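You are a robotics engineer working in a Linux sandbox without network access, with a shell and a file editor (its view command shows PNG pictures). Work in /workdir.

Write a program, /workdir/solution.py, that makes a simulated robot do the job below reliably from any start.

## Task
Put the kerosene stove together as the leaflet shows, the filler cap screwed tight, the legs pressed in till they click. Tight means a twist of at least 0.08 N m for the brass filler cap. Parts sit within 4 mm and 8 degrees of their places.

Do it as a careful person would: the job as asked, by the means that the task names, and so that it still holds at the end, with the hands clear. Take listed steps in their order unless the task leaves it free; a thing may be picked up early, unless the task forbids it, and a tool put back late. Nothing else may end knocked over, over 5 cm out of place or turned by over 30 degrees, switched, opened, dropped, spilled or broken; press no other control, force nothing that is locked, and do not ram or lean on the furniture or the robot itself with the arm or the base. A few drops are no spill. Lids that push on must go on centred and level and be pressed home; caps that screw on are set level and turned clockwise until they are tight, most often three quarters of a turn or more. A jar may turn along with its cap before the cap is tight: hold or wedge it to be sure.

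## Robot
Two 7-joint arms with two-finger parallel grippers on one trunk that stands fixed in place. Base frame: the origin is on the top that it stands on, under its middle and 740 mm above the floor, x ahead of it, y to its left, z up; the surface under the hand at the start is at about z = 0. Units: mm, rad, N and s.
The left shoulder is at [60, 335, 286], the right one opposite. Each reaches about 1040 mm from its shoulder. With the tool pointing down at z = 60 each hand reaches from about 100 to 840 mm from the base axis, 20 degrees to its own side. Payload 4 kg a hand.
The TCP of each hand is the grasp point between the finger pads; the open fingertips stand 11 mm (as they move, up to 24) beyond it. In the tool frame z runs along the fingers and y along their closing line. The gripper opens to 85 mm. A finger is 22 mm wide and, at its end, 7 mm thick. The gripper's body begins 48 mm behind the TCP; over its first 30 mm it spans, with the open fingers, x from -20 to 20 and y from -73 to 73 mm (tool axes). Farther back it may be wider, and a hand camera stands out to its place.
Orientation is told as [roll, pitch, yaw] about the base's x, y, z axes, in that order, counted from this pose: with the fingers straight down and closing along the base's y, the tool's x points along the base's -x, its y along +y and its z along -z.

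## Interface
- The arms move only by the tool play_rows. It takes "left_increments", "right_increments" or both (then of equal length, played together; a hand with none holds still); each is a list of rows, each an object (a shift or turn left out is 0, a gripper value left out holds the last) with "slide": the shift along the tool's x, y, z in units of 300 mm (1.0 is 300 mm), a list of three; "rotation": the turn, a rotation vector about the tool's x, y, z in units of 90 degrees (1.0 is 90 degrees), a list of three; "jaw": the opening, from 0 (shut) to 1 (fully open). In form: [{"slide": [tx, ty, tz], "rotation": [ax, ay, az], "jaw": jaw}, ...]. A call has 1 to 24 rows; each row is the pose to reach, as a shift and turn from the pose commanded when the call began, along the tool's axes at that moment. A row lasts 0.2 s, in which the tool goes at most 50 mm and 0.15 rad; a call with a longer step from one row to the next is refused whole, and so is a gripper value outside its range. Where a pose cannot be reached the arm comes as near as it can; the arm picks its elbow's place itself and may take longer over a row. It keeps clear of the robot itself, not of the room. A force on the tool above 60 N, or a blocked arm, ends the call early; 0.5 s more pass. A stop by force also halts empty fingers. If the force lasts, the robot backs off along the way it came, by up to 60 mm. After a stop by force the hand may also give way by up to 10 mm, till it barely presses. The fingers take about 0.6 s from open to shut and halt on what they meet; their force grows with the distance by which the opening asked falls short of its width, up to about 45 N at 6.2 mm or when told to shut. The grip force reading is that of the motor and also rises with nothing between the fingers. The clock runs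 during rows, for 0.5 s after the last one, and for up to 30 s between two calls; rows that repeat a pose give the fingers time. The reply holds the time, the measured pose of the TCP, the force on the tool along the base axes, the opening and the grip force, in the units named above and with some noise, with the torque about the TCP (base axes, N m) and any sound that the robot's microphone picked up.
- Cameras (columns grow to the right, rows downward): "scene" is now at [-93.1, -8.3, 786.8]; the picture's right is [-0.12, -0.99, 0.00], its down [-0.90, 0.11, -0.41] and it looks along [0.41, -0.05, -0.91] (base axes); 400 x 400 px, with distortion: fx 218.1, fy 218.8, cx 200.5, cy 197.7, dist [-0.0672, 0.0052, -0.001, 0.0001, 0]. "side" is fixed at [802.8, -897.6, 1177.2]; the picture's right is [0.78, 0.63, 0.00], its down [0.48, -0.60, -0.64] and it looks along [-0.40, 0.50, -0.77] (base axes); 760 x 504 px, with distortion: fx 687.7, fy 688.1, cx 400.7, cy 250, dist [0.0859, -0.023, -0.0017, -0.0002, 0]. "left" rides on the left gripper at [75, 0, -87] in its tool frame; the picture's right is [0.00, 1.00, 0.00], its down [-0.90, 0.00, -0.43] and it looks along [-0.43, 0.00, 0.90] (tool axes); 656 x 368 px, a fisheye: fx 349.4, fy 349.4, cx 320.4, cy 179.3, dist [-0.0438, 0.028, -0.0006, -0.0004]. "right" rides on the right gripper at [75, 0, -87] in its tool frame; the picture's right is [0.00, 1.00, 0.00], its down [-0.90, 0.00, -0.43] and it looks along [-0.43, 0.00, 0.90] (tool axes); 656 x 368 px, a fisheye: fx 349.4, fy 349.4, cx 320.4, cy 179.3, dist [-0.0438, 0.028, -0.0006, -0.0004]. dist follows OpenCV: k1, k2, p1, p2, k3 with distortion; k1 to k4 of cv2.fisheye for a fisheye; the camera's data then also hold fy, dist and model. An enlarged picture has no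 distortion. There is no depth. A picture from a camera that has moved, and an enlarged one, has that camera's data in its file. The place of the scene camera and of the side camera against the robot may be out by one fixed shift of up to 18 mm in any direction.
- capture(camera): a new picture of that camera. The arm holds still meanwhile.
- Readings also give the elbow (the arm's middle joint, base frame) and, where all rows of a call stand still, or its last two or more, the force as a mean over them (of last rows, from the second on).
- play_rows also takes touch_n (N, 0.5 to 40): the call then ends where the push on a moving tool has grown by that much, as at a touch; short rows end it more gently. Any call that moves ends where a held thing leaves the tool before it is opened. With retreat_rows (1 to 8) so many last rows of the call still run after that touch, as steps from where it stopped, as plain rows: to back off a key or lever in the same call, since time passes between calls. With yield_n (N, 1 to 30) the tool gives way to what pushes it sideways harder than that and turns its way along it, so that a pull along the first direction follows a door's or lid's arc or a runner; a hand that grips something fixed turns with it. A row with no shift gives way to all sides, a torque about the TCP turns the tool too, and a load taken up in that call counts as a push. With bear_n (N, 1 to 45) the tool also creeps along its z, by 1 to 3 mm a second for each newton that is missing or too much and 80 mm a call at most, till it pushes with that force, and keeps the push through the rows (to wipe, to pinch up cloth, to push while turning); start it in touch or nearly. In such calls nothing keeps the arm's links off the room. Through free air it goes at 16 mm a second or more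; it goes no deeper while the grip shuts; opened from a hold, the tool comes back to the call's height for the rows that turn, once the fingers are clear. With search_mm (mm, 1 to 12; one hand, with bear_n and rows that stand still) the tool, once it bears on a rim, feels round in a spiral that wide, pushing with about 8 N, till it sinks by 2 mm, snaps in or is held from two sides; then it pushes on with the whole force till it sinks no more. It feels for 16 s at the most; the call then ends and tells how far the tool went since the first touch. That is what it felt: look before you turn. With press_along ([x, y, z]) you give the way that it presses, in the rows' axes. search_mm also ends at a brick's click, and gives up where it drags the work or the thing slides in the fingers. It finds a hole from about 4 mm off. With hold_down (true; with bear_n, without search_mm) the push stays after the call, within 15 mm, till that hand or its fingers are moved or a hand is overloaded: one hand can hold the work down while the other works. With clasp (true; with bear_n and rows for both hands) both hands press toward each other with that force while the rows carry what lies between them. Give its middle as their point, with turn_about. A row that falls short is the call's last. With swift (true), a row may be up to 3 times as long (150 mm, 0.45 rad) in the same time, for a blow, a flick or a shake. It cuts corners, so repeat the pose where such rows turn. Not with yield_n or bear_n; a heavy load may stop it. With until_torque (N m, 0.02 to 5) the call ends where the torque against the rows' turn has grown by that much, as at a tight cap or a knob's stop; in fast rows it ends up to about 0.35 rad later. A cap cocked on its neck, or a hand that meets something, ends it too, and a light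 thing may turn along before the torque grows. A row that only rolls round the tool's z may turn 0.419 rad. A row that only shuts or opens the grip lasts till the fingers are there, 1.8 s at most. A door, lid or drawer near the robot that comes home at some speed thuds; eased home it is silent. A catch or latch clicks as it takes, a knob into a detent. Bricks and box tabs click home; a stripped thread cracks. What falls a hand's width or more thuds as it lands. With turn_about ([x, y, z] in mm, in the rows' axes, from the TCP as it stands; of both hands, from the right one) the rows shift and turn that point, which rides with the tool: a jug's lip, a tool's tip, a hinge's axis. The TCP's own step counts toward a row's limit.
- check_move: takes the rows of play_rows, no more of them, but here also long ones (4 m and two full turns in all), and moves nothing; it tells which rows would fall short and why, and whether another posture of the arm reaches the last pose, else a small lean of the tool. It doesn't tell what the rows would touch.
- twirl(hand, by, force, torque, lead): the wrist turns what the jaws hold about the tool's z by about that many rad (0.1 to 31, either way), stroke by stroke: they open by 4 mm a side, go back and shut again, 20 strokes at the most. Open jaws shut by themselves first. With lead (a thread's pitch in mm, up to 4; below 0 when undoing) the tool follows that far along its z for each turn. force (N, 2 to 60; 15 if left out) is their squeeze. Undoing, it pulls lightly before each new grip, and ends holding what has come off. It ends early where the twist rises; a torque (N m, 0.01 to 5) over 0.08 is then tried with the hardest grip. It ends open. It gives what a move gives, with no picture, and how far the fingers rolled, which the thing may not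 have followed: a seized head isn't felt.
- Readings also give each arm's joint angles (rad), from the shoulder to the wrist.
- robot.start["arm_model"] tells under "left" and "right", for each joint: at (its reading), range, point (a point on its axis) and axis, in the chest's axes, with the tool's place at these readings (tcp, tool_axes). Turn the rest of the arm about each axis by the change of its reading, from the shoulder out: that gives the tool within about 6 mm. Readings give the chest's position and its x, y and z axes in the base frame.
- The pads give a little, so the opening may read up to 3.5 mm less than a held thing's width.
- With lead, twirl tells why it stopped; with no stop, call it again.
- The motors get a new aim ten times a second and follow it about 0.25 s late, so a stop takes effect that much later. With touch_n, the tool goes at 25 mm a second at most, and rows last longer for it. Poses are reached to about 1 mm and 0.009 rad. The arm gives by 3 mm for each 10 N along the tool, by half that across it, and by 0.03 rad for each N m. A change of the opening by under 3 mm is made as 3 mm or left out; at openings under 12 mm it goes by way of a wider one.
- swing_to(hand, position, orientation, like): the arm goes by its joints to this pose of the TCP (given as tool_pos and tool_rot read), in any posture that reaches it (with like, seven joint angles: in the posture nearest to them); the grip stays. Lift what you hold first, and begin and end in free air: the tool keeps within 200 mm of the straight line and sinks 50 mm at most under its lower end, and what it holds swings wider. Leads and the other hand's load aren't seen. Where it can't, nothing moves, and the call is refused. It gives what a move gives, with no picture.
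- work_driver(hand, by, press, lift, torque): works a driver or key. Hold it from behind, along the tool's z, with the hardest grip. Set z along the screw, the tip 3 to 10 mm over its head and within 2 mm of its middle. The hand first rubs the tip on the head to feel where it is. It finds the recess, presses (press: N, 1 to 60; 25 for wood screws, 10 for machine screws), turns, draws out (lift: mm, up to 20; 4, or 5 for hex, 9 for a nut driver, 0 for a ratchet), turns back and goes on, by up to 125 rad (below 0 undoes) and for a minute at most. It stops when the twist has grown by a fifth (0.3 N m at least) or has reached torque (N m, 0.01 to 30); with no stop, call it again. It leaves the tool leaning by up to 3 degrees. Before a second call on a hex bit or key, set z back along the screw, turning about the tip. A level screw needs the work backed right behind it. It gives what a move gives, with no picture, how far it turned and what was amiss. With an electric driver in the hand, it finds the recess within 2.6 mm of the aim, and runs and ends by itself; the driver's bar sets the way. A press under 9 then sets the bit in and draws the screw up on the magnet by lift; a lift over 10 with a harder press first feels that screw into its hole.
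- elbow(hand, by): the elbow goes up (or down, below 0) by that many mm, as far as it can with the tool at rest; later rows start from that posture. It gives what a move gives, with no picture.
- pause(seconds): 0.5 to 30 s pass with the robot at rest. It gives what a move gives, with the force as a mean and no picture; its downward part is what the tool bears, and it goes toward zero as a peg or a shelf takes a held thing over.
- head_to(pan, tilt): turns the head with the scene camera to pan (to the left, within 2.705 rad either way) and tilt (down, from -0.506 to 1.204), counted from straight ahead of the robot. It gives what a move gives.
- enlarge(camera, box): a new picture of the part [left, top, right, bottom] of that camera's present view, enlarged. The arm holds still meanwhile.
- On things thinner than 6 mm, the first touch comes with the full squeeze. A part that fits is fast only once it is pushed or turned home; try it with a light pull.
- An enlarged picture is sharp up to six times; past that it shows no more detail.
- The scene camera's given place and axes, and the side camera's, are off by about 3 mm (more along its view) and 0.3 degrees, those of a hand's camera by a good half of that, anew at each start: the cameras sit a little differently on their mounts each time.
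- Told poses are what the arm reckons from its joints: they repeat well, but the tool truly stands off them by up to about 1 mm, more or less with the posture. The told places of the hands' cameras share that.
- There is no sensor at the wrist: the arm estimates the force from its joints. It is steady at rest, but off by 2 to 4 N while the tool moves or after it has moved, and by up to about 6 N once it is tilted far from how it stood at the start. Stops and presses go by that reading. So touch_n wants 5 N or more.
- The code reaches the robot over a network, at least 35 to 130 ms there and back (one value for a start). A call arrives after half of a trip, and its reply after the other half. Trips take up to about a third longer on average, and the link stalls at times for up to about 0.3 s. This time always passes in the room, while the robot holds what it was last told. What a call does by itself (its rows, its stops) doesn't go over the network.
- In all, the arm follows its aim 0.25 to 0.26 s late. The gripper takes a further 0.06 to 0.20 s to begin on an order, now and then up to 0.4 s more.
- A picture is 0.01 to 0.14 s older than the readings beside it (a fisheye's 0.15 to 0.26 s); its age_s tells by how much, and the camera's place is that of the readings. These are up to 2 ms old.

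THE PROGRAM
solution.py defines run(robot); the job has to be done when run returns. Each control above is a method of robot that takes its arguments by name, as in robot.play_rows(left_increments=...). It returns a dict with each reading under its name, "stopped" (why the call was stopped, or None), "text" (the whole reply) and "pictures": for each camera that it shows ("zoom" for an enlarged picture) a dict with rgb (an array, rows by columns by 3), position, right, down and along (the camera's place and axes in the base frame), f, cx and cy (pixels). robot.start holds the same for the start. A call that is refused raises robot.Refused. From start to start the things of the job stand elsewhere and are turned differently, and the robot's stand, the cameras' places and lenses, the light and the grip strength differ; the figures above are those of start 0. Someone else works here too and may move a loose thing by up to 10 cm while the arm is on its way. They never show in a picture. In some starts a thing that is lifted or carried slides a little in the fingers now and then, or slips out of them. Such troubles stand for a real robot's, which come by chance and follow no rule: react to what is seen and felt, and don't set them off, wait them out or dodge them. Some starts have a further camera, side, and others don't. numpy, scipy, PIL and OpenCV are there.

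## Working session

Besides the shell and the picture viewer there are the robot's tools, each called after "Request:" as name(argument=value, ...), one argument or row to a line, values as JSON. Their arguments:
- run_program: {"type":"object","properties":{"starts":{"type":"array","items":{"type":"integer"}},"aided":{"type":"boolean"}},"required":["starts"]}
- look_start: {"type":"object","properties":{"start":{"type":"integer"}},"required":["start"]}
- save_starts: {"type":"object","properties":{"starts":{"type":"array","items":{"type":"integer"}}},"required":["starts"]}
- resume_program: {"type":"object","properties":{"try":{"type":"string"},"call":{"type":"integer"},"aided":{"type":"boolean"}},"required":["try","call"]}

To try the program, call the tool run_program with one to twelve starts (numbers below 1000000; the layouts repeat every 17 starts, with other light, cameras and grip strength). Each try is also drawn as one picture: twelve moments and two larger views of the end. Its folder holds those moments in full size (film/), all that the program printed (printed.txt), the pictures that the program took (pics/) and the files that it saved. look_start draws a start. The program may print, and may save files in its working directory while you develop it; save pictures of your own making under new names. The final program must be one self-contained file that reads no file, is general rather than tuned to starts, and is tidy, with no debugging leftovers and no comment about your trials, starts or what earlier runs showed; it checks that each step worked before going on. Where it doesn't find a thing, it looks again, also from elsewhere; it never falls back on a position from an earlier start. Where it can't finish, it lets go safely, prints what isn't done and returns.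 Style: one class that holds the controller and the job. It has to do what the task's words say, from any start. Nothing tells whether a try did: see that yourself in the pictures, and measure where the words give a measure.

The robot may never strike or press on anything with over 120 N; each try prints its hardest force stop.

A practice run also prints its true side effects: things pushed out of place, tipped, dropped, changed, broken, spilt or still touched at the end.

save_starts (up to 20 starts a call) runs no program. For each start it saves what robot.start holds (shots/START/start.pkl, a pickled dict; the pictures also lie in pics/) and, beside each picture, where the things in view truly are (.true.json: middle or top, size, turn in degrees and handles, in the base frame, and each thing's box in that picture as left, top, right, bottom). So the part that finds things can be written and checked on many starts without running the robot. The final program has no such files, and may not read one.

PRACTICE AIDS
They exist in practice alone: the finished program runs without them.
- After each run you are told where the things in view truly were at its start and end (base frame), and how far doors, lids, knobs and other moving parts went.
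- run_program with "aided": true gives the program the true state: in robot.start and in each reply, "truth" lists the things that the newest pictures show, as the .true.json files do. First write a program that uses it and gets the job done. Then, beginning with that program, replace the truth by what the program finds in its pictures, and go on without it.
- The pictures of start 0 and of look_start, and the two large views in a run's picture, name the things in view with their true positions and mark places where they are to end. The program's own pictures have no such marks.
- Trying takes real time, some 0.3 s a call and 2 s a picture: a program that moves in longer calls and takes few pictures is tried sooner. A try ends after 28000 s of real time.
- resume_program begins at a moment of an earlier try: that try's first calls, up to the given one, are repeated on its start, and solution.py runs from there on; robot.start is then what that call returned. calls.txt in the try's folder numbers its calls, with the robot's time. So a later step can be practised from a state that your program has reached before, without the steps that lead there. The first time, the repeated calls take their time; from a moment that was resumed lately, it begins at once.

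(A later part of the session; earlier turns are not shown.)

```bash
cd /workdir/dev; cat src/b_vision.py src/b_vision2.py src/c_arm.py
```

```text
# ---------------------------------------------------------------- pictures

def project(view, points):
    """The pixels at which a view shows points of the base frame."""
    x, y, z = np.moveaxis((points - view.pose[:3, 3]) @ view.pose[:3, :3], -1, 0)
    if view.fisheye is None:
        scale = 1 / np.maximum(z, 1.0)
    else:
        radius = np.hypot(x, y) + 1e-9
        angle = np.arctan2(radius, z)
        scale = angle * np.polyval([*view.fisheye[::-1], 1], np.minimum(angle, 1.3) ** 2) / radius
    return np.stack([view.f * scale * x + view.centre[0], view.f * scale * y + view.centre[1]], -1)


def within(view, pixels, margin=3):
    return ((pixels >= margin) & (pixels < np.array(view.rgb.shape[1::-1]) - 1 - margin)).all(-1)


def lookup(image, pixels, layer=Ellipsis):
    column = np.clip(pixels[..., 0] + 0.5, 0, image.shape[-1] - 1).astype(int)
    row = np.clip(pixels[..., 1] + 0.5, 0, image.shape[-2] - 1).astype(int)
    return image[layer, row, column]


def pixel_size(view, point):
    return np.linalg.norm(point - view.pose[:3, 3]) / view.f


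def tones(view):
    """The picture with its shadows lifted, so that edges count alike in light and shade."""
    if "tones" not in view.cache:
        lifted = np.sqrt(view.rgb.astype(np.float32) + 6)
        view.cache["tones"] = lifted * (11 / np.median(lifted))
    return view.cache["tones"]


def edge_layers(view, shrink):
    """For eight directions, how clearly an edge runs across them at each pixel of the shrunk picture."""
    if shrink not in view.cache:
        image = cv2.GaussianBlur(tones(view), (0, 0), 0.7 * shrink)[::shrink, ::shrink]
        dx, dy = (cv2.Sobel(image, cv2.CV_32F, *order) / 8 for order in ((1, 0), (0, 1)))
        angles = np.arange(8, dtype=np.float32) * np.pi / 8
        slopes = np.stack([np.linalg.norm(dx * np.cos(a) + dy * np.sin(a), axis=2) for a in angles])
        clear = np.maximum(slopes - np.roll(slopes, 4, 0) - np.median(slopes), 0)
        view.cache[shrink] = clear / (clear + 0.35)
    return view.cache[shrink]


def visible_outline(view, thing, others, pixels_apart):
    """The points and directions, in the thing's frame, of those of its edges that a view shows."""
    eye = view.pose[:3, 3]
    spacing = pixels_apart * pixel_size(view, carried(thing.pose, thing.model.centre))
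    points, directions = outline(thing.model, carried(inverse(thing.pose), eye), spacing)
    placed = carried(thing.pose, points)
    shown = within(view, project(view, placed))
    shown[shown] = ~hidden(placed[shown], eye, [thing, *view.robot, *others])
    return points[shown], directions[shown]


def edge_normals(view, points, directions):
    pixels = project(view, points)
    along = project(view, points + 0.1 * directions) - pixels
    along /= np.linalg.norm(along, axis=-1, keepdims=True) + 1e-12
    return pixels, along[..., ::-1] * (1, -1)


def match_edges(view, thing, others, window):
    """Pair the thing's edges with the picture's.

    Gives the model's points, each one's miss in pixels, how that changes as the point moves,
    and how far the pairing can be trusted.
    """
    points, directions = visible_outline(view, thing, others, 5)
    points, directions = carried(thing.pose, points), directions @ thing.pose[:3, :3].T
    pixels, normals = edge_normals(view, points, directions)
    if "slopes" not in view.cache:
        image = cv2.GaussianBlur(tones(view), (0, 0), 0.9)
        slopes = np.stack([cv2.Sobel(image, cv2.CV_32F, *order) / 8 for order in ((1, 0), (0, 1))])
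        view.cache["slopes"] = np.moveaxis(slopes, -1, 1), np.median(np.linalg.norm(slopes, axis=-1))
    slopes, grain = view.cache["slopes"]
    steps = np.arange(-window - 0.5, window + 0.6, 0.25)
    probes = (pixels[:, None] + steps[:, None] * normals[:, None]).T[::-1]
    dx, dy = (np.stack([map_coordinates(c, probes, order=1, mode="nearest") for c in slope]) for slope in slopes)
    across = np.linalg.norm(dx * normals[:, 0] + dy * normals[:, 1], axis=0)
    along = np.linalg.norm(dy * normals[:, 0] - dx * normals[:, 1], axis=0)
    clear = np.maximum(across - 1.5 * along - grain, 0)
    clear = clear / (clear + 0.15)
    clear[1:-1] *= (across[1:-1] >= across[:-2]) & (across[1:-1] >= across[2:])
    clear[[0, -1]] = 0
    best = (clear * np.exp(-0.5 * (steps[:, None] / window) ** 2)).argmax(0)
    change = np.stack([((project(view, points + 0.1 * axis) - pixels) * normals).sum(1) for axis in (X, Y, Z)], 1)
    return points, steps[best], change / 0.1, clear[best, np.arange(len(best))]


def solve_robustly(slopes, misses, trust, offset, softness):
    """The step, in units of each parameter's spread, that best takes up the misses."""
    step = np.zeros(slopes.shape[1])
    for _ in range(6):
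        weight = 0.3 * trust / (1 + ((misses - slopes @ step) / softness) ** 2)
        normal = slopes.T @ (weight[:, None] * slopes) + np.eye(len(step))
        step = np.linalg.solve(normal, slopes.T @ (weight * misses) - offset)
    return step


def align(views, thing, others, freedom):
    """Move the thing, within the freedom's twists, to where its edges roughly meet those of the views."""
    random = np.random.default_rng(0)
    pivot, start = carried(thing.pose, thing.model.centre), thing.pose
    reach = np.max(np.linalg.norm(freedom[:, :3], axis=1) + np.linalg.norm(freedom[:, 3:], axis=1) * thing.model.size / 2)
    edges = [visible_outline(view, thing, others, 8) for view in views]
    best, spread = np.zeros((1, len(freedom))), 1.0
    while True:
        tries = best[random.integers(len(best), size=150 * len(freedom))]
        tries = np.vstack([best, tries + spread * random.uniform(-1, 1, tries.shape)])
        poses = twisted(start, tries @ freedom, pivot)
        score, finest = -0.01 * (tries ** 2).sum(1), True
        for view, (points, directions) in zip(views, edges):
            if len(points) < 8:
                continue
            sizes = np.array([spread * reach / 6, thing.model.size / 30]) / pixel_size(view, pivot)
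            shrink = int(2 ** np.floor(np.log2(np.clip(sizes.min(), 1, 8))))
            finest &= sizes[0] < 0.4
            keep = random.permutation(len(points))[:250]
            pixels, normals = edge_normals(view, carried(poses, points[keep]),
                                           directions[keep] @ np.swapaxes(poses[:, :3, :3], 1, 2))
            layer = np.round(np.arctan2(normals[..., 1], normals[..., 0]) * 8 / np.pi).astype(int) % 8
            found = lookup(edge_layers(view, shrink), pixels / shrink, layer) * within(view, pixels)
            score += found.mean(1) / len(views)
        order = np.argsort(-score)
        best, spread = tries[order[:8]], spread / 2
        if finest:
            thing.pose = poses[order[0]]
            return


def refine(views, thing, others, freedom):
    """Settle the thing on the edges near its own.  Gives the share of its edges that the views bear out."""
    pivot, offset = carried(thing.pose, thing.model.centre), np.zeros(len(freedom))
    for window in (3.0, 2.0, 1.5):
        points, misses, change, trust = map(np.concatenate, zip(*(match_edges(v, thing, others, window) for v in views)))
        if len(points) < 12:
            return 0.0
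        slopes = np.hstack([change, np.cross(points - pivot, change)]) @ freedom.T
        step = solve_robustly(slopes, misses, trust, offset, window / 3)
        thing.pose, offset = twisted(thing.pose, step @ freedom, pivot), offset + step
    return float(np.mean(trust * np.exp(-0.5 * (misses - slopes @ step) ** 2)))


def fit(views, thing, others, freedom):
    align(views, thing, others, freedom)
    return refine(views, thing, others, freedom)


def freedom_of(shifts=(), turns=()):
    """Twists for a fit: each shift and each turn is a vector as long as it may be large."""
    return np.array([[*v, 0, 0, 0] for v in shifts] + [[0, 0, 0, *v] for v in turns], float)


# ---------------------------------------------------------------- finding things

def ramp(value, zero, one):
    return np.clip((value - zero) / (one - zero), 0, 1)


def table_pixels(rgb):
    """Where a picture shows the pink table top."""
    red, green, blue = np.moveaxis(np.log(cv2.GaussianBlur(rgb, (0, 0), 1.0).astype(np.float32) + 4), -1, 0)
    return (red - green > 0.2) & (red - green < 0.7) & (green - blue < 0.7 * (red - green)) & (green > blue - 0.15) & (red > 4.2)


def colour_share(view, colours):
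    """How much each pixel has one of the named colours, judged against the table's."""
    if "colours" not in view.cache:
        logs = np.log(cv2.GaussianBlur(view.rgb, (0, 0), 0.6).astype(np.float32) + 4)
        table = table_pixels(view.rgb)
        reference = np.median(logs[table], axis=0) if table.mean() > 0.02 else np.log([180, 128, 118])
        red, green, blue = np.moveaxis(logs - reference, -1, 0)
        yellow, greenish = ramp(green - blue, 0.15, 0.3) * ramp(red - green, -0.6, -0.45), ramp(red - green, -0.45, -0.65)
        plain = ramp(red - green, -0.08, -0.18) * (1 - greenish) * ramp(green - blue, 0.4, 0.25)
        view.cache["colours"] = {
            "yellow": yellow, "green": greenish, "pale": plain * ramp(green, -0.7, -0.4),
            "dark": ramp(red, -0.4, -0.75) * (1 - greenish * ramp(green, -1.0, -0.6)) * ramp(green - blue, 0.5, 0.35),
            "steel": np.maximum(plain, ramp(red, -0.15, -0.35)) * (1 - yellow) * (1 - greenish)}
    return np.max([view.cache["colours"][name] for name in colours], axis=0)


def uncovered(view, things):
    """A mask of the pixels that show neither the robot nor one of the things."""
    mask = np.ones(view.rgb.shape[:2], np.uint8)
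    for thing in [*view.robot, *things]:
        for patch in thing.model.patches:
            points = carried(thing.pose, patch)
            points = points[(points - view.pose[:3, 3]) @ view.pose[:3, 2] > 30]
            if len(points) > 2:
                cv2.fillConvexPoly(mask, cv2.convexHull(np.clip(project(view, points), -4000, 4000).astype(np.int32)), 0)
    return cv2.erode(mask, np.ones((3, 3), np.uint8)).astype(np.float32)


def colour_match(model, poses, views, masks, shares, samples):
    """For each pose, how well the views show a model's colours on it and others around it."""
    score = np.zeros(len(poses))
    for points, weight in ((model.core, 1.0), (model.halo, -0.7)):
        placed, hits, seen = carried(poses, points[:samples]), 0.0, 0.2 * samples
        for view, share, mask in zip(views, shares, masks):
            pixels = project(view, placed)
            shown = within(view, pixels)
            hits, seen = hits + (lookup(share, pixels) * shown).sum(1), seen + (lookup(mask, pixels) * shown).sum(1)
        score += weight * hits / seen
    return score


def likely_poses(model, stance, views, masks, shares, area):
    """The few places and turns in an area where the colours best match a model in a stance."""
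    step = max(4.0, model.size / 14)
    spots = grid(area, step)
    middles, promising = spots + Z * carried(stance, model.centre)[2], np.zeros(len(spots), bool)
    reach = step + max(distance(model, model.centre[None])[0], 0)
    for view, share in zip(views, shares):
        pixels = project(view, middles)
        away = cv2.distanceTransform((share < 0.6).astype(np.uint8), cv2.DIST_L2, 3)
        promising |= within(view, pixels) & (lookup(away, pixels) * np.linalg.norm(middles - view.pose[:3, 3], axis=1) / view.f < reach)
    fold = model.fold if abs(stance[2, 2]) > 0.99 else 1
    yaws = np.arange(0, 2 * np.pi / fold, 15 * DEG) if fold else np.zeros(1)
    centred = shifted(stance, -carried(stance, model.centre) * (1, 1, 0))
    poses = (frame(spots[promising, None], turn(Z, yaws)) @ centred).reshape(-1, 4, 4)
    poses = poses[(outside(area, carried(poses, model.core[:10])) < 10).all(1)]
    for samples, keep in ((10, 2000), (60, None)):
        score = colour_match(model, poses, views, masks, shares, samples)
        order = np.argsort(-score)[:keep]
        poses, score = poses[order], score[order]
    found = []
    while len(found) < 5 and len(score) and score[0] > 0.2:
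        found.append(poses[0])
        centres = carried(poses, model.centre)
        alike = (poses[:, :3, :3] * poses[0, :3, :3]).sum((1, 2)) > 1 + 2 * np.cos(25 * DEG)
        apart = (np.linalg.norm(centres - centres[0], axis=1) > min(model.size / 2, 3 * step)) | ~alike
        poses, score = poses[apart], score[apart]
    return found


def outside(area, points):
    """How far points lie outside a convex area whose corners run anticlockwise; below zero inside."""
    sides = np.roll(area, -1, 0) - area
    normals = sides[:, ::-1] * (1, -1) / np.linalg.norm(sides, axis=1, keepdims=True)
    return (points[..., :2] @ normals.T - (area * normals).sum(1)).max(-1)


def grid(area, step):
    """Points that far apart all over an area of the table."""
    (left, front), (right, back) = area.min(0), area.max(0)
    spots = np.stack(np.meshgrid(np.arange(left, right, step), np.arange(front, back, step), 0.0), -1).reshape(-1, 3)
    return spots[outside(area, spots) < 0]


def square(middle, half):
    return middle[:2] + half * np.array([(-1, -1), (1, -1), (1, 1), (-1, 1)])


def clarity(view, points, things):
    """How well a view shows each of the points, from 0 to 1."""
    eye = view.pose[:3, 3]
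    shown = within(view, project(view, points), 15)
    shown[shown] = ~hidden(points[shown], eye, [*view.robot, *things])
    covered = np.array([gap(point, things, reach=1) < 0 for point in points])
    return np.maximum(shown * ramp(np.linalg.norm(points - eye, axis=1), 800, 550), covered)


def on_table(thing, shift, yaw):
    """The freedom of a thing that rests on a level surface."""
    round_from_above = thing.model.fold == 0 and abs(thing.pose[2, 2]) > 0.99
    return freedom_of([shift * X, shift * Y], [] if round_from_above else [yaw * Z])


def table_outline(picture):
    """The corners of the table top, from a picture of the scene camera."""
    mask = cv2.morphologyEx(table_pixels(picture["rgb"]).astype(np.uint8), cv2.MORPH_OPEN, np.ones((5, 5), np.uint8))
    _, labels, stats, _ = cv2.connectedComponentsWithStats(mask)
    sizes = stats[:, cv2.CC_STAT_AREA] * (np.arange(len(stats)) > 0)
    pixels = np.argwhere((sizes > 0.1 * sizes.max())[labels])[:, None, ::-1].astype(float)
    lens = np.array([[picture["f"], 0, picture["cx"]], [0, picture.get("fy", picture["f"]), picture["cy"]], [0, 0, 1]])
    slopes = cv2.undistortPoints(pixels, lens, picture.get("dist"))[:, 0]
    rays = slopes @ np.stack([picture["right"], picture["down"]]) + picture["along"]
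    rays = rays[rays[:, 2] < -0.3]
    points = picture["position"] - rays * picture["position"][2] / rays[:, 2:]
    corners = cv2.boxPoints(cv2.minAreaRect(points[:, :2].astype(np.float32)))
    return cv2.convexHull(corners, clockwise=False)[:, 0].astype(float)


def elbow_room(table):
    """The area over which the arms may move: the table and a rim, but for wedges at its corners, where walls may come close."""
    corners = []
    for before, corner, after in zip(np.roll(table, 1, 0), table, np.roll(table, -1, 0)):
        coming, going = unit(corner - before), unit(after - corner)
        corners += [corner - 200 * going - 290 * coming, corner, corner + 200 * coming + 290 * going]
    return np.array(corners)


def camera_pose(picture):
    axes = np.stack([picture["right"], picture["down"], picture["along"]], 1)
    return frame(picture["position"], Rotation.from_matrix(axes).as_matrix())


def search(sought, views, known, area, guesses=()):
    """The places in an area of the table where the views may show a thing, the likeliest first, with their merits."""
    model, found, poses = sought.model, [], list(guesses)
    masks = [uncovered(view, known) for view in views]
    shares = [colour_share(view, model.colours) * mask for view, mask in zip(views, masks)]
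    for stance in sought.stances:
        poses += likely_poses(model, stance, views, masks, shares, area)
    for pose in poses:
        thing = Record(model=model, pose=pose)
        shown = np.array([core_shown(view, mask, thing) for view, mask in zip(views, masks)])
        showing, thing.shown = [view for view, row in zip(views, shown) if row.mean() > 0.25], shown.any(0).mean()
        if thing.shown > 0.5 and showing:
            freedom = np.vstack([on_table(thing, max(4, model.size / 10), 12 * DEG), freedom_of([3 * Z])])
            thing.support = fit(showing, thing, known, freedom)
            thing.merit = thing.support * colour_match(model, thing.pose[None], views, masks, shares, 60)[0]
            thing.pose = shifted(thing.pose, Z * (pose[2, 3] - thing.pose[2, 3]))
            if gap(carried(thing.pose, model.core), [MAST, *known]) > -2:
                found.append(thing)
    return sorted(found, key=lambda thing: -thing.merit)


def colour_volume(model, views, known, centre, radius):
    """Cells in the space over a part of the table that tell how well the views bear out a model's colours there.

    A cell is near 1 where all views that can see it show those colours, near -1 where they do not,
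    and lower still inside the known things.
    """
    cell, reach = max(3.0, model.size / 24), radius + model.size
    top = max(surface(thing)[:, 2].max() for thing in known) if known else 0.0
    axes = [np.arange(-reach, reach, cell) + centre[0], np.arange(-reach, reach, cell) + centre[1],
            np.arange(-model.size, top + 1.5 * model.size, cell)]
    points = np.stack(np.meshgrid(*axes, indexing="ij"), -1).reshape(-1, 3)
    room = gaps(points, known, 0.7 * model.size)
    values = np.where(room < -cell / 2, -3.0, -1.0).astype(np.float32)
    near = (room >= -cell / 2) & (room < 0.7 * model.size) & (np.linalg.norm((points - centre)[:, :2], axis=1) < radius)
    votes, weights = 0.0, 0.7
    for view in views:
        pixels = project(view, points[near])
        shown = within(view, pixels) * lookup(uncovered(view, []), pixels)
        shown[shown > 0] = ~hidden(points[near][shown > 0], view.pose[:3, 3], known)
        share = lookup(colour_share(view, model.colours), pixels)
        votes, weights = votes + shown * (3 * share - 2), weights + shown
    values[near] = np.maximum(votes / weights, -1)
    return Record(values=values.reshape([len(axis) for axis in axes]), origin=points[0], cell=cell, points=points)


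def attitudes(model):
    """Rotations that cover, some 15 degrees apart, all the ways in which a model can be turned."""
    count = 220 if model.fold == 0 else 120
    tilts, headings = np.arccos(np.linspace(1, -1, count)), np.arange(count) * np.pi * (3 - np.sqrt(5))
    rolls = np.arange(0, 2 * np.pi / model.fold, 2 * np.pi / min(model.size / 2.4, 60)) if model.fold else np.zeros(1)
    return ((turn(Z, headings) @ turn(Y, tilts))[:, None] @ turn(Z, rolls)).reshape(-1, 3, 3)


def likely_anywhere(model, volume, count):
    """The poses, at any height and tilt, at which a model best fills the cells that have its colours."""
    values, strides = volume.values.ravel(), np.array(volume.values.strides) // volume.values.itemsize
    nearness = uniform_filter(np.maximum(volume.values, 0) ** 2, int(0.7 * model.size / volume.cell) | 1).ravel()
    spots = np.argsort(-nearness)[:30000]
    rotations, rows = attitudes(model), []
    for number, rotation in enumerate(rotations):
        core, halo = (np.round((points - model.centre) @ rotation.T / volume.cell).astype(int) @ strides
                      for points in (model.core, model.halo))
        kept = spots[np.argpartition(-values.take(spots + core[:12, None], mode="clip").sum(0), 400)[:400]]
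        score = (values.take(kept + core[:, None], mode="clip").mean(0)
                 - np.maximum(values.take(kept + halo[:, None], mode="clip"), 0).mean(0))
        rows += [(score[best], kept[best], number) for best in np.argsort(-score)[:40]]
    _, spots, numbers = np.array(sorted(rows, reverse=True)).T.astype(int)
    centres, rotations, found = volume.points[spots], rotations[numbers], []
    while len(found) < count and len(centres):
        found.append(frame(centres[0] - rotations[0] @ model.centre, rotations[0]))
        alike = (rotations * rotations[0]).sum((1, 2)) > 1 + 2 * np.cos(30 * DEG)
        if model.fold == 0:
            alike = rotations[:, :, 2] @ rotations[0, :, 2] > np.cos(25 * DEG)
        apart = (np.linalg.norm(centres - centres[0], axis=1) > 2.5 * volume.cell) | ~alike
        centres, rotations = centres[apart], rotations[apart]
    return found


def search_anywhere(model, views, known, centre, radius, guesses=()):
    """The likeliest pose of a thing that may lie on or against the known ones near a place, with its merit."""
    known = [thing for thing in known if np.linalg.norm((surface(thing) - centre)[:, :2], axis=1).min() < radius + 60]
    volume, found = colour_volume(model, views, known, centre, radius), []
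    for pose in [*guesses, *likely_anywhere(model, volume, 30)]:
        thing = Record(model=model, pose=pose)
        for size in (1.0, 0.4):
            turns = 0.2 * size * thing.pose[:3, :3].T[:3 if model.fold else 2]
            support = fit(views, thing, known, freedom_of(1.3 * size * volume.cell * np.eye(3), turns))
            if support < 0.2:
                break
        cells = (carried(thing.pose, model.core) - volume.origin) / volume.cell
        colour = np.maximum(map_coordinates(volume.values, cells.T, order=0, cval=-1), -1).mean()
        afloat = gaps(surface(thing), known, 20).min() - 3
        shown = np.mean([~hidden(surface(thing), view.pose[:3, 3], known) for view in views])
        thing.merit = support * ramp(colour, -0.8, 0.4) * ramp(afloat, 6, 0) * ramp(shown, 0.05, 0.25)
        found.append(thing)
    return max(found, key=lambda thing: thing.merit)


def register(view, things, others):
    """Take up the small error in a view's pose by fitting things that are known.  Gives the fit's support."""
    seen = group(things)
    support = fit([view], seen, others, freedom_of([3 * X, 3 * Y, 2 * Z], [0.01 * Z]))
    if support > 0.25:
        view.pose = things[0].pose @ inverse(seen.pose) @ view.pose
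    return support


def core_shown(view, mask, thing):
    pixels = project(view, carried(thing.pose, thing.model.core))
    return within(view, pixels) * lookup(mask, pixels)


def hand_eye(sights, others, pose):
    """The pose of a thing and the camera's shift on its mount that agree best with several views.

    Each sight is a view and the thing as fitted to that view alone.
    """
    own = freedom_of([10 * X, 10 * Y, 0.6 * Z], [0.002 * X, 0.002 * Y, 0.1 * Z])
    mount = freedom_of([2 * X, 2 * Y, 3 * Z], [0.003 * X, 0.003 * Y, 0.003 * Z])
    equations = []
    for view, seen in sights:
        points, misses, change, trust = match_edges(view, seen, others, 2.0)
        points_now = carried(pose @ inverse(seen.pose), points)
        misses = misses + ((points - points_now) * change).sum(1)
        eye, axes = view.pose[:3, 3], view.pose[:3, :3]
        slopes = np.hstack([np.hstack([change, np.cross(points - pose[:3, 3], change)]) @ own.T,
                            -np.hstack([change @ axes, np.cross(points - eye, change) @ axes]) @ mount.T])
        equations.append((slopes, misses, trust))
    slopes, misses, trust = map(np.concatenate, zip(*equations))
    step = np.zeros(12)
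    for softness in (30.0, 3.0, 0.7):
        step += solve_robustly(slopes, misses - slopes @ step, trust, step, softness)
    return twisted(pose, step[:6] @ own, pose[:3, 3]), twisted(np.eye(4), step[6:] @ mount, np.zeros(3))


# ---------------------------------------------------------------- arm kinematics

def arm_geometry(model, chest):
    """An arm's joints with all its readings at zero."""
    points, axes = np.array(model["point"] + [model["tcp"]]), np.array(model["axis"])
    tool = np.array(model["tool_axes"]).T
    for joint in reversed(range(7)):
        back = turn(axes[joint], -model["at"][joint])
        points[joint + 1:] = (points[joint + 1:] - points[joint]) @ back.T + points[joint]
        axes[joint + 1:], tool = axes[joint + 1:] @ back.T, back @ tool
    return Record(points=points + chest, axes=axes.round(), tool=tool.round(), limits=np.array(model["range"]))


def forward(arm, joints):
    """For each set of joint angles, the places of the joints and the pose of the tool."""
    joints = np.atleast_2d(joints)
    rotation, places = np.eye(3), [np.tile(arm.points[0], (len(joints), 1))]
    for joint in range(7):
        rotation = rotation @ turn(arm.axes[joint], joints[:, joint])
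        places.append(places[-1] + rotation @ (arm.points[joint + 1] - arm.points[joint]))
    return np.stack(places, 1), frame(places[-1], rotation @ arm.tool)


def postures(arm, tool):
    """Joint angles that reach a tool pose, and for each set how awkward it is."""
    upper, fore, wrist = np.diff(arm.points[[1, 3, 5, 7], 2])
    aim = tool[:3, 3] - wrist * tool[:3, 2] - arm.points[1]
    if not 240 < np.linalg.norm(aim) < upper + fore - 6:
        return np.zeros((0, 7)), np.zeros(0)
    swivel, flip, fold = (grid.ravel() for grid in np.meshgrid(np.arange(-60, 61, 15) * DEG, (1, -1), (1, -1)))
    aim = np.tile(aim, (len(swivel), 1))
    for _ in range(3):
        span = np.linalg.norm(aim, axis=1, keepdims=True)
        line, span = aim / span, np.clip(span, upper - fore + 1, upper + fore - 0.01)
        up = Z - line * line[:, 2:]
        up /= np.linalg.norm(up, axis=1, keepdims=True)
        out = np.cos(swivel)[:, None] * up + np.sin(swivel)[:, None] * np.cross(line, up)
        along = (upper ** 2 - fore ** 2 + span ** 2) / (2 * span)
        elbow = along * line + np.sqrt(upper ** 2 - along ** 2) * out
        q1, q2 = np.arctan2(flip * elbow[:, 1], flip * elbow[:, 0]), flip * np.arccos(np.clip(elbow[:, 2] / upper, -1, 1))
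        shoulder = turn(Z, q1) @ turn(Y, q2)
        forearm = np.einsum("nji,nj->ni", shoulder, line * span - elbow) / fore
        q3, q4 = np.arctan2(forearm[:, 1], forearm[:, 0]), np.arccos(np.clip(forearm[:, 2], -1, 1))
        rest = np.swapaxes(shoulder @ turn(Z, q3) @ turn(Y, q4), 1, 2) @ tool[:3, :3] @ arm.tool.T
        q5, q6 = np.arctan2(fold * rest[:, 1, 2], fold * rest[:, 0, 2]), fold * np.arccos(np.clip(rest[:, 2, 2], -1, 1))
        q7 = np.arctan2(fold * rest[:, 2, 1], -fold * rest[:, 2, 0])
        joints = np.stack([q1, q2, q3, q4, q5, q6, q7], 1) * arm.axes.sum(1)
        miss = tool[:3, 3] - forward(arm, joints)[1][:, :3, 3]
        aim = aim + miss
    room = np.minimum(joints - arm.limits[:, 0], arm.limits[:, 1] - joints).min(1)
    awkward = 2 * swivel ** 2 + 3 * np.maximum(0.4 - room, 0) + 0.4 * (np.abs(q3) + np.abs(q5)) + (fold < 0)
    good = (np.linalg.norm(miss, axis=1) < 2) & (room > 0.06)
    return joints[good], awkward[good]


def arm_balls(places):
    """The centres and radii of balls that cover an arm, from the places of its joints."""
    links = [(places[:, 0] * (1, 1, 0), places[:, 1], 6), (places[:, 1], places[:, 3], 8),
             (places[:, 3], places[:, 5], 7), (places[:, 5], places[:, 6], 4)]
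    centres = np.concatenate([np.linspace(a, b, count, axis=1) for a, b, count in links], 1)
    return centres, np.repeat([52.0, 58.0, 52.0, 46.0], [count for _, _, count in links])


def arm_things(arm, joints):
    """An arm's links as things that stand in the way."""
    places = forward(arm, joints)[0][0]
    ends = [places[0] * (1, 1, 0), *places[[1, 3, 5, 6]]]
    return [Record(kind="arm", model=model, pose=frame(a, Rotation.align_vectors([b - a], [Z])[0].as_matrix()))
            for model, a, b in zip(LINKS, ends, ends[1:])]


def tool_pose(position, yaw, lean=0.0):
    """The tool pointing down with its camera looking toward yaw, its fingers leaning that way."""
    return frame(position, turn(Z, yaw) @ turn(Y, -lean) @ DOWN)
```

```bash
cd /workdir/dev; cat t_dbg.py; cat brief.sh ex.sh say.sh; ls ../runs | tail -20
```

```text
import pickle, time, traceback, base64, zlib
np.set_printoptions(precision=2,suppress=True,linewidth=200)
LOG=open('log.txt','w')
def log(*a): print(*a,file=LOG,flush=True)
_print=print
def print(*a,**k):
    _print(*a,**k)
    if not k: log('SAY',*a)
def P(T): return '%s %s'%(T[:3,3].round(2),(Rotation.from_matrix(T[:3,:3]).as_rotvec()/DEG).round(2))
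KIND={id(m):k for k,m in MODELS.items()}
_search=search; QUIET=[0]
def search(sought,*a,**k):
    QUIET[0]+=1; r=_search(sought,*a,**k); QUIET[0]-=1
    if r and r[0].merit>0.05: log('search',sought.kind,'ZOOM' if a[0][0].fisheye is None else '',[(round(float(t.merit),2),round(float(t.support),2),round(float(t.shown),2),carried(t.pose,t.model.centre).round().tolist()) for t in r[:3]])
    return r
def draw(views,thing,others):
    for v in views:
        if not hasattr(v,'shown'): v.shown=v.rgb.copy()
        pts,_=visible_outline(v,thing,others,7)
        for u in project(v,carried(thing.pose,pts)): cv2.circle(v.shown,(int(round(u[0])),int(round(u[1]))),1,(255,0,0) if 'green' in thing.model.colours else (0,255,255),-1)
        cv2.imwrite('o%03d.jpg'%v.n,v.shown[...,::-1])
_anywhere=search_anywhere
def search_anywhere(model,views,known,*a,**k):
    t=time.process_time(); QUIET[0]+=1; r=_anywhere(model,views,known,*a,**k); QUIET[0]-=1
    log('ANYWHERE',KIND.get(id(model)),[v.n for v in views],'merit %.2f'%r.merit,middle(r),'axis',r.pose[:3,2],'%.1fs'%(time.process_time()-t)); draw(views,r,known)
    return r
_fit=fit
def fit(views,thing,others,freedom):
    a=thing.pose; s=_fit(views,thing,others,freedom)
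    if not QUIET[0]:
        c=thing.model.centre*(1,1,0) if id(thing.model) in KIND else thing.model.centre
        log('  fit',KIND.get(id(thing.model)),[v.n for v in views],'s=%.2f'%s,'at',carried(thing.pose,c),'moved',carried(thing.pose,c)-carried(a,c),(Rotation.from_matrix(thing.pose[:3,:3]@a[:3,:3].T).as_rotvec()/DEG).round(2))
        draw(views,thing,others)
    return s
class Dbg(StoveBuilder):
    n=0; calls=0
    def act(self,control,**a):
        before=self.now
        try: return super().act(control,**a)
        finally:
            r=self.now; self.calls+=r is not before
            if r is before: log('REFUSED',control,a if control=='swing_to' else '')
            h=a.get('hand') or next((h for h in HANDS if h+'_increments' in a),None) or (control=='pause' and next((h for h in HANDS if self.held[h]),None))
            if h:
                extra=[l for l in r['text'].split('\n') if not l.startswith(('clock','left_','right_','chest','head','left joints','right joints','truth'))]
                log('  #%d %.1f %s %s'%(self.calls,r['clock'],control[:5],h[0]),r[h+'_tool_pos'],r[h+'_tool_rot'],'F',r[h+'_ft_force'],'w',r[h+'_gripper_width'],{k:v for k,v in a.items() if k not in('hand','position','orientation','like','seconds',h+'_increments')} or '',r[h+'_joint angles'] if control=='swing_to' else '',' | '.join(extra))
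    def view(self,hand,points=None):
        v=super().view(hand,points); self.n+=1; self.calls+=1; v.n=self.n
        slim=lambda ts:[(t.kind,t.pose) for t in ts]
        d={k:x for k,x in vars(v).items() if k not in('cache','robot','rgb')}
        d.update(hand=hand,now={k:x for k,x in self.now.items() if k not in('pictures','text')},things=slim(self.things),png=cv2.imencode('.png',v.rgb)[1],table=self.table)
        pickle.dump(d,open('v%03d.pkl'%self.n,'wb')); log('  view',self.n,hand,'zoom %.1f'%(v.f/349.4))
        return v
    def truth(self,hand,part):
        if 'truth' not in self.robot.start: return
        r=self.robot.capture(camera=hand); self.calls+=1
        ts=sorted(r.get('truth',[]),key=lambda t:np.linalg.norm(np.array(t['centre'])-middle(part)))
        log('TRUTH',[(t['name'],t['centre'],t['yaw'],t['tilt']) for t in ts[:1]],'mine',middle(part))
    def confirm(self,hand,part,seat):
        log('RELEASED',part.kind,P(part.pose))
        try: super().confirm(hand,part,seat)
        finally: self.truth(hand,part)
    def work(self,step):
        self.checkpoint('step %d %s try %d'%([s is step for s in self.steps].index(True),step.kind,step.tries))
        super().work(step)
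    def survey(self):
        if not self.things: super().survey()
        log('FOUND',[(t.kind,t.pose[:3,3].round().tolist()) for t in self.things],'LOST',[s.kind for s in self.lost])
    def plan(self,part,*a):
        t=time.process_time(); p=super().plan(part,*a)
        log('PLAN',part.kind,middle(part),len(a[0]),p and (p.hand,round(p.cost,1),[g is p.grip for g in GRIPS[part.kind]].index(True),'tilts',round(angle_between(p.take.tool[:3,2],-Z)/DEG),round(angle_between(p.put.tool[:3,2],-Z)/DEG)),'%.1fs'%(time.process_time()-t)); return p
    def checkpoint(self,name):
        class Pk(pickle.Pickler):
            def persistent_id(s,o): return KIND.get(id(o))
        d={k:x for k,x in vars(self).items() if k not in('robot','now')}; d['now']={k:x for k,x in self.now.items() if k not in('pictures','text')}
        d['lenses']={h:{**l,'rgb':np.zeros((368,656,0),np.uint8)} for h,l in self.lenses.items()}
        with open('ck%04d.pkl'%self.calls,'wb') as f: Pk(f).dump(d)
        log('CHECKPOINT',self.calls,name,'clock',self.now['clock'])
def builder(robot,cls=Dbg):
    if 'STATE' not in globals(): return cls(robot)
    import io
    class Un(pickle.Unpickler):
        def persistent_load(s,k): return MODELS[k]
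    b=cls.__new__(cls); vars(b).update(Un(io.BytesIO(zlib.decompress(base64.b64decode(STATE)))).load()); b.robot=robot; b.now=robot.start
    return b
#!/bin/bash
# brief.sh run : events only
for d in /workdir/runs/$1*; do echo "=== $d"; grep -E '^(PLAN|TRUTH|END|SAY|REFUSED|ANYWHERE|FAULT|Traceback|.*Error)|twirl|left the|heard|search_mm|thud|crack|sound|blocked|overload' $d/log.txt | sed 's/; the commanded pose now.*got//; s/ F \[[^]]*\]//' | cut -c1-${2:-300}; done
#!/bin/bash
# ex.sh run_start pattern before after [max]: log excerpt
grep -n -m${5:-1} -B$3 -A$4 -E "$2" /workdir/runs/$1/log.txt | grep -v -E '^[0-9]+-  view' | sed 's/.press_along[^]]*\]//; s/; the commanded pose now.*//; s/stopped in row.*changed by as much.*/TOUCH/; s/np.float64//; s/^[0-9]*-//; s/stops so far: [0-9]*//' | cut -c1-${W:-210}
#!/bin/bash
# say.sh run : troubles only
for d in /workdir/runs/$1*; do echo "=== $d"; grep -E '^(END|SAY|REFUSED|ANYWHERE|FAULT|Traceback|.*Error)|left the|search_mm|thud|crack|blocked|overload' $d/log.txt | sed 's/; the commanded pose now.*got//; s/ F \[[^]]*\]//' | cut -c1-${2:-220}; done
022_start6
022_start8
023_start0
023_start2
023_start3
023_start4
023_start6
023_start7
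024_start11
024_start12
024_start13
024_start4
024_start6
024_start9
025_start12
025_start14
025_start15
025_start16
025_start4
025_start8
```

```bash
cd /workdir/dev; ./brief.sh 025_start4 200 | cut -c1-220 | head -120
```

```text
=== /workdir/runs/025_start4
PLAN cap [236.56 462.64   9.  ] 1 ('left', np.float64(4.6), 8, 'tilts', 15, 15) 0.7s
  #122 293.4 play_ l [202.4, 95.5, 85.3] [0.012, -0.276, 2.855] w 26.9 {'bear_n': 9, 'press_along': [0.2859522251048354, -0.006707652349114874, 0.9582203986336109], 'search_mm': 3.5}  the left tool we
TRUTH [('brass filler cap', [198.0, 96.0, 65.0], 140.0, 0)] mine [205.3   98.84  64.86]
SAY the cap does not sit in its place
SAY no cap is where one seemed to be
SAY no cap is where one seemed to be
ANYWHERE cap [36, 37, 38, 39] merit 0.41 [205.18  98.73  64.18] axis [-0.03 -0.05  1.  ] 9.1s
  #213 487.2 twirl r [196.4, 96.3, 80.6] [0.0, 0.007, -0.021] w 40.5 {'by': 0.5, 'force': 40, 'torque': 0.1, 'lead': 3.0}  fingers rolled: 0.0 | strokes: 2 | stopped: the twist at the wrist rose to th
TRUTH [('brass filler cap', [196.0, 96.0, 59.0], 147.0, 0)] mine [194.65  95.33  58.86]
PLAN wick [275.59 285.13  33.  ] 2 ('right', np.float64(9.9), 7, 'tilts', 0, 0) 4.9s
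TRUTH [('stiff wick', [312.0, 115.0, 79.0], -89.0, 0)] mine [309.9  114.33  78.81]
PLAN wick [236.77 275.51  33.  ] 2 ('right', np.float64(9.3), 7, 'tilts', 0, 0) 3.9s
TRUTH [('stiff wick', [281.0, 131.0, 79.0], -90.0, 0)] mine [279.64 130.51  78.84]
PLAN wick [227.14 314.33  33.  ] 2 ('right', np.float64(9.5), 7, 'tilts', 0, 0) 3.9s
TRUTH [('stiff wick', [252.0, 115.0, 79.0], -122.0, 0)] mine [250.84 114.51  78.85]
PLAN wick [265.96 323.96  33.  ] 2 ('right', np.float64(9.7), 7, 'tilts', 0, 0) 4.1s
TRUTH [('stiff wick', [253.0, 80.0, 79.0], -90.0, 0)] mine [251.46  79.11  78.82]
PLAN wick [217.51 353.15  33.  ] 2 ('right', np.float64(10.4), 6, 'tilts', 15, 15) 5.5s
TRUTH [('stiff wick', [282.0, 63.0, 79.0], 0.0, 0)] mine [281.67  62.75  78.78]
PLAN wick [256.33 362.78  33.  ] 2 ('right', np.float64(10.5), 6, 'tilts', 15, 15) 5.5s
TRUTH [('stiff wick', [311.0, 81.0, 79.0], -105.0, 0)] mine [309.86  80.53  78.78]
PLAN narrow tube [323.04 406.59  40.  ] 1 ('left', np.float64(1.8), 7, 'tilts', 0, 0) 0.1s
SAY the narrow tube is not where it was
PLAN narrow tube [326.82 351.15  40.  ] 1 ('left', np.float64(1.6), 7, 'tilts', 0, 0) 0.1s
TRUTH [('narrow flame tube', [282.0, 97.0, 119.0], 47.0, 0)] mine [281.47  96.91 118.81]
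PLAN spreader [460.15 555.39  12.5 ] 1 ('left', np.float64(4.0), 7, 'tilts', 0, 0) 1.6s
TRUTH [('brass flame spreader', [282.0, 97.0, 165.0], -51.0, 0)] mine [281.19  96.34 164.31]
PLAN wide tube [458.71 395.53  44.  ] 1 ('left', np.float64(4.4), 1, 'tilts', 0, 0) 1.6s
TRUTH [('wide flame tube', [282.0, 97.0, 123.0], 9.0, 0)] mine [281.59  97.06 122.81]
PLAN leg [248.5  -95.79  74.  ] 1 ('left', np.float64(0.7), 7, 'tilts', 0, 0) 0.9s
TRUTH [('stove leg', [357.0, 98.0, 121.0], -179.0, 0)] mine [356.26  98.22 119.77]
  #499 923.7 play_ l [357.5, 98.8, 199.9] [0.003, 0.004, -3.128] w 7.5 {'bear_n': 32, 'press_along': [-0.006999942833473392, -0.008999658004369174, 0.9999350013656549]}  heard: snap
PLAN leg [ 238.53 -139.67   74.  ] 1 ('left', np.float64(1.6), 7, 'tilts', 0, 0) 1.2s
TRUTH [('stove leg', [243.0, 162.0, 121.0], 91.0, 0)] mine [242.56 161.83 119.89]
  #542 987.5 play_ l [244.1, 161.3, 204.1] [0.001, -0.002, -1.295] w 7.5 {'bear_n': 20, 'press_along': [-0.004999979166692709, 0.004999916667083332, 0.9999750002083327]}  heard: snap
PLAN rest [133.17 -15.76  15.  ] 48 ('left', np.float64(4.8), 8, 'tilts', 15, 15) 0.5s
PLAN leg [ 228.56 -183.56   74.  ] 1 ('left', np.float64(1.0), 7, 'tilts', 0, 0) 2.4s
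SAY the leg does not sit in the hand as it did
  #583 1083.4 play_ l [233.4, -183.1, 161.8] [0.001, 0.004, -2.843] w 12.9 {'bear_n': 9, 'press_along': [1.0842021724855044e-19, 0.003999989333341865, 0.9999920000106665], 'search_mm': 3.5}  the left 
SAY the leg does not go down where it should
PLAN leg [103.17  37.62   7.9 ] 1 None 0.2s
PLAN leg [103.17  37.62   7.9 ] 8 None 0.2s
PLAN leg [103.17  37.62   7.9 ] 8 None 0.2s
PLAN leg [103.17  37.62   7.9 ] 8 None 0.2s
PLAN leg [103.17  37.62   7.9 ] 8 None 0.2s
SAY the leg cannot be reached
PLAN leg [101.44  38.37   7.9 ] 1 None 0.2s
PLAN leg [101.44  38.37   7.9 ] 8 None 0.2s
PLAN leg [101.44  38.37   7.9 ] 8 None 0.2s
PLAN leg [101.44  38.37   7.9 ] 8 None 0.2s
PLAN leg [101.44  38.37   7.9 ] 8 None 0.2s
SAY the leg cannot be reached
PLAN leg [102.24  37.36   7.9 ] 1 None 0.2s
PLAN leg [102.24  37.36   7.9 ] 8 None 0.2s
PLAN leg [102.24  37.36   7.9 ] 8 None 0.2s
PLAN leg [102.24  37.36   7.9 ] 8 None 0.2s
PLAN leg [102.24  37.36   7.9 ] 8 None 0.2s
SAY the leg cannot be reached
PLAN leg [103.29  37.85   7.9 ] 1 None 0.2s
PLAN leg [103.29  37.85   7.9 ] 8 None 0.2s
PLAN leg [103.29  37.85   7.9 ] 8 None 0.2s
PLAN leg [103.29  37.85   7.9 ] 8 None 0.2s
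PLAN leg [103.29  37.85   7.9 ] 8 None 0.2s
SAY the leg cannot be reached
PLAN leg [102.76  37.83   7.9 ] 1 None 0.2s
PLAN leg [102.76  37.83   7.9 ] 8 None 0.2s
PLAN leg [102.76  37.83   7.9 ] 8 None 0.2s
PLAN leg [102.76  37.83   7.9 ] 8 None 0.2s
PLAN leg [102.76  37.83   7.9 ] 8 None 0.2s
SAY the leg cannot be reached
PLAN leg [102.57  38.78   7.9 ] 1 None 0.2s
PLAN leg [102.57  38.78   7.9 ] 8 None 0.2s
PLAN leg [102.57  38.78   7.9 ] 8 None 0.2s
PLAN leg [102.57  38.78   7.9 ] 8 None 0.2s
PLAN leg [102.57  38.78   7.9 ] 8 None 0.2s
SAY the leg cannot be reached
PLAN leg [102.5   37.22   7.9 ] 1 None 0.2s
PLAN leg [102.5   37.22   7.9 ] 8 None 0.2s
PLAN leg [102.5   37.22   7.9 ] 8 None 0.2s
PLAN leg [102.5   37.22   7.9 ] 8 None 0.2s
PLAN leg [102.5   37.22   7.9 ] 8 None 0.2s
SAY the leg cannot be reached
PLAN leg [101.85  37.76   7.9 ] 1 None 0.2s
PLAN leg [101.85  37.76   7.9 ] 8 None 0.2s
PLAN leg [101.85  37.76   7.9 ] 8 None 0.2s
PLAN leg [101.85  37.76   7.9 ] 8 None 0.2s
PLAN leg [101.85  37.76   7.9 ] 8 None 0.2s
SAY the leg cannot be reached
PLAN leg [102.76  38.22   7.9 ] 1 None 0.2s
PLAN leg [102.76  38.22   7.9 ] 8 None 0.2s
PLAN leg [102.76  38.22   7.9 ] 8 None 0.2s
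PLAN leg [102.76  38.22   7.9 ] 8 None 0.2s
PLAN leg [102.76  38.22   7.9 ] 8 None 0.2s
SAY the leg cannot be reached
PLAN leg [103.18  40.09   7.9 ] 1 None 0.2s
PLAN leg [103.18  40.09   7.9 ] 8 None 0.2s
PLAN leg [103.18  40.09   7.9 ] 8 None 0.2s
PLAN leg [103.18  40.09   7.9 ] 8 None 0.2s
PLAN leg [103.18  40.09   7.9 ] 8 None 0.2s
SAY the leg cannot be reached
SAY giving up on the leg
SAY Not done: leg, ring, rest, rest, rest
END cpu 177.910787599 clock 1354.1
```

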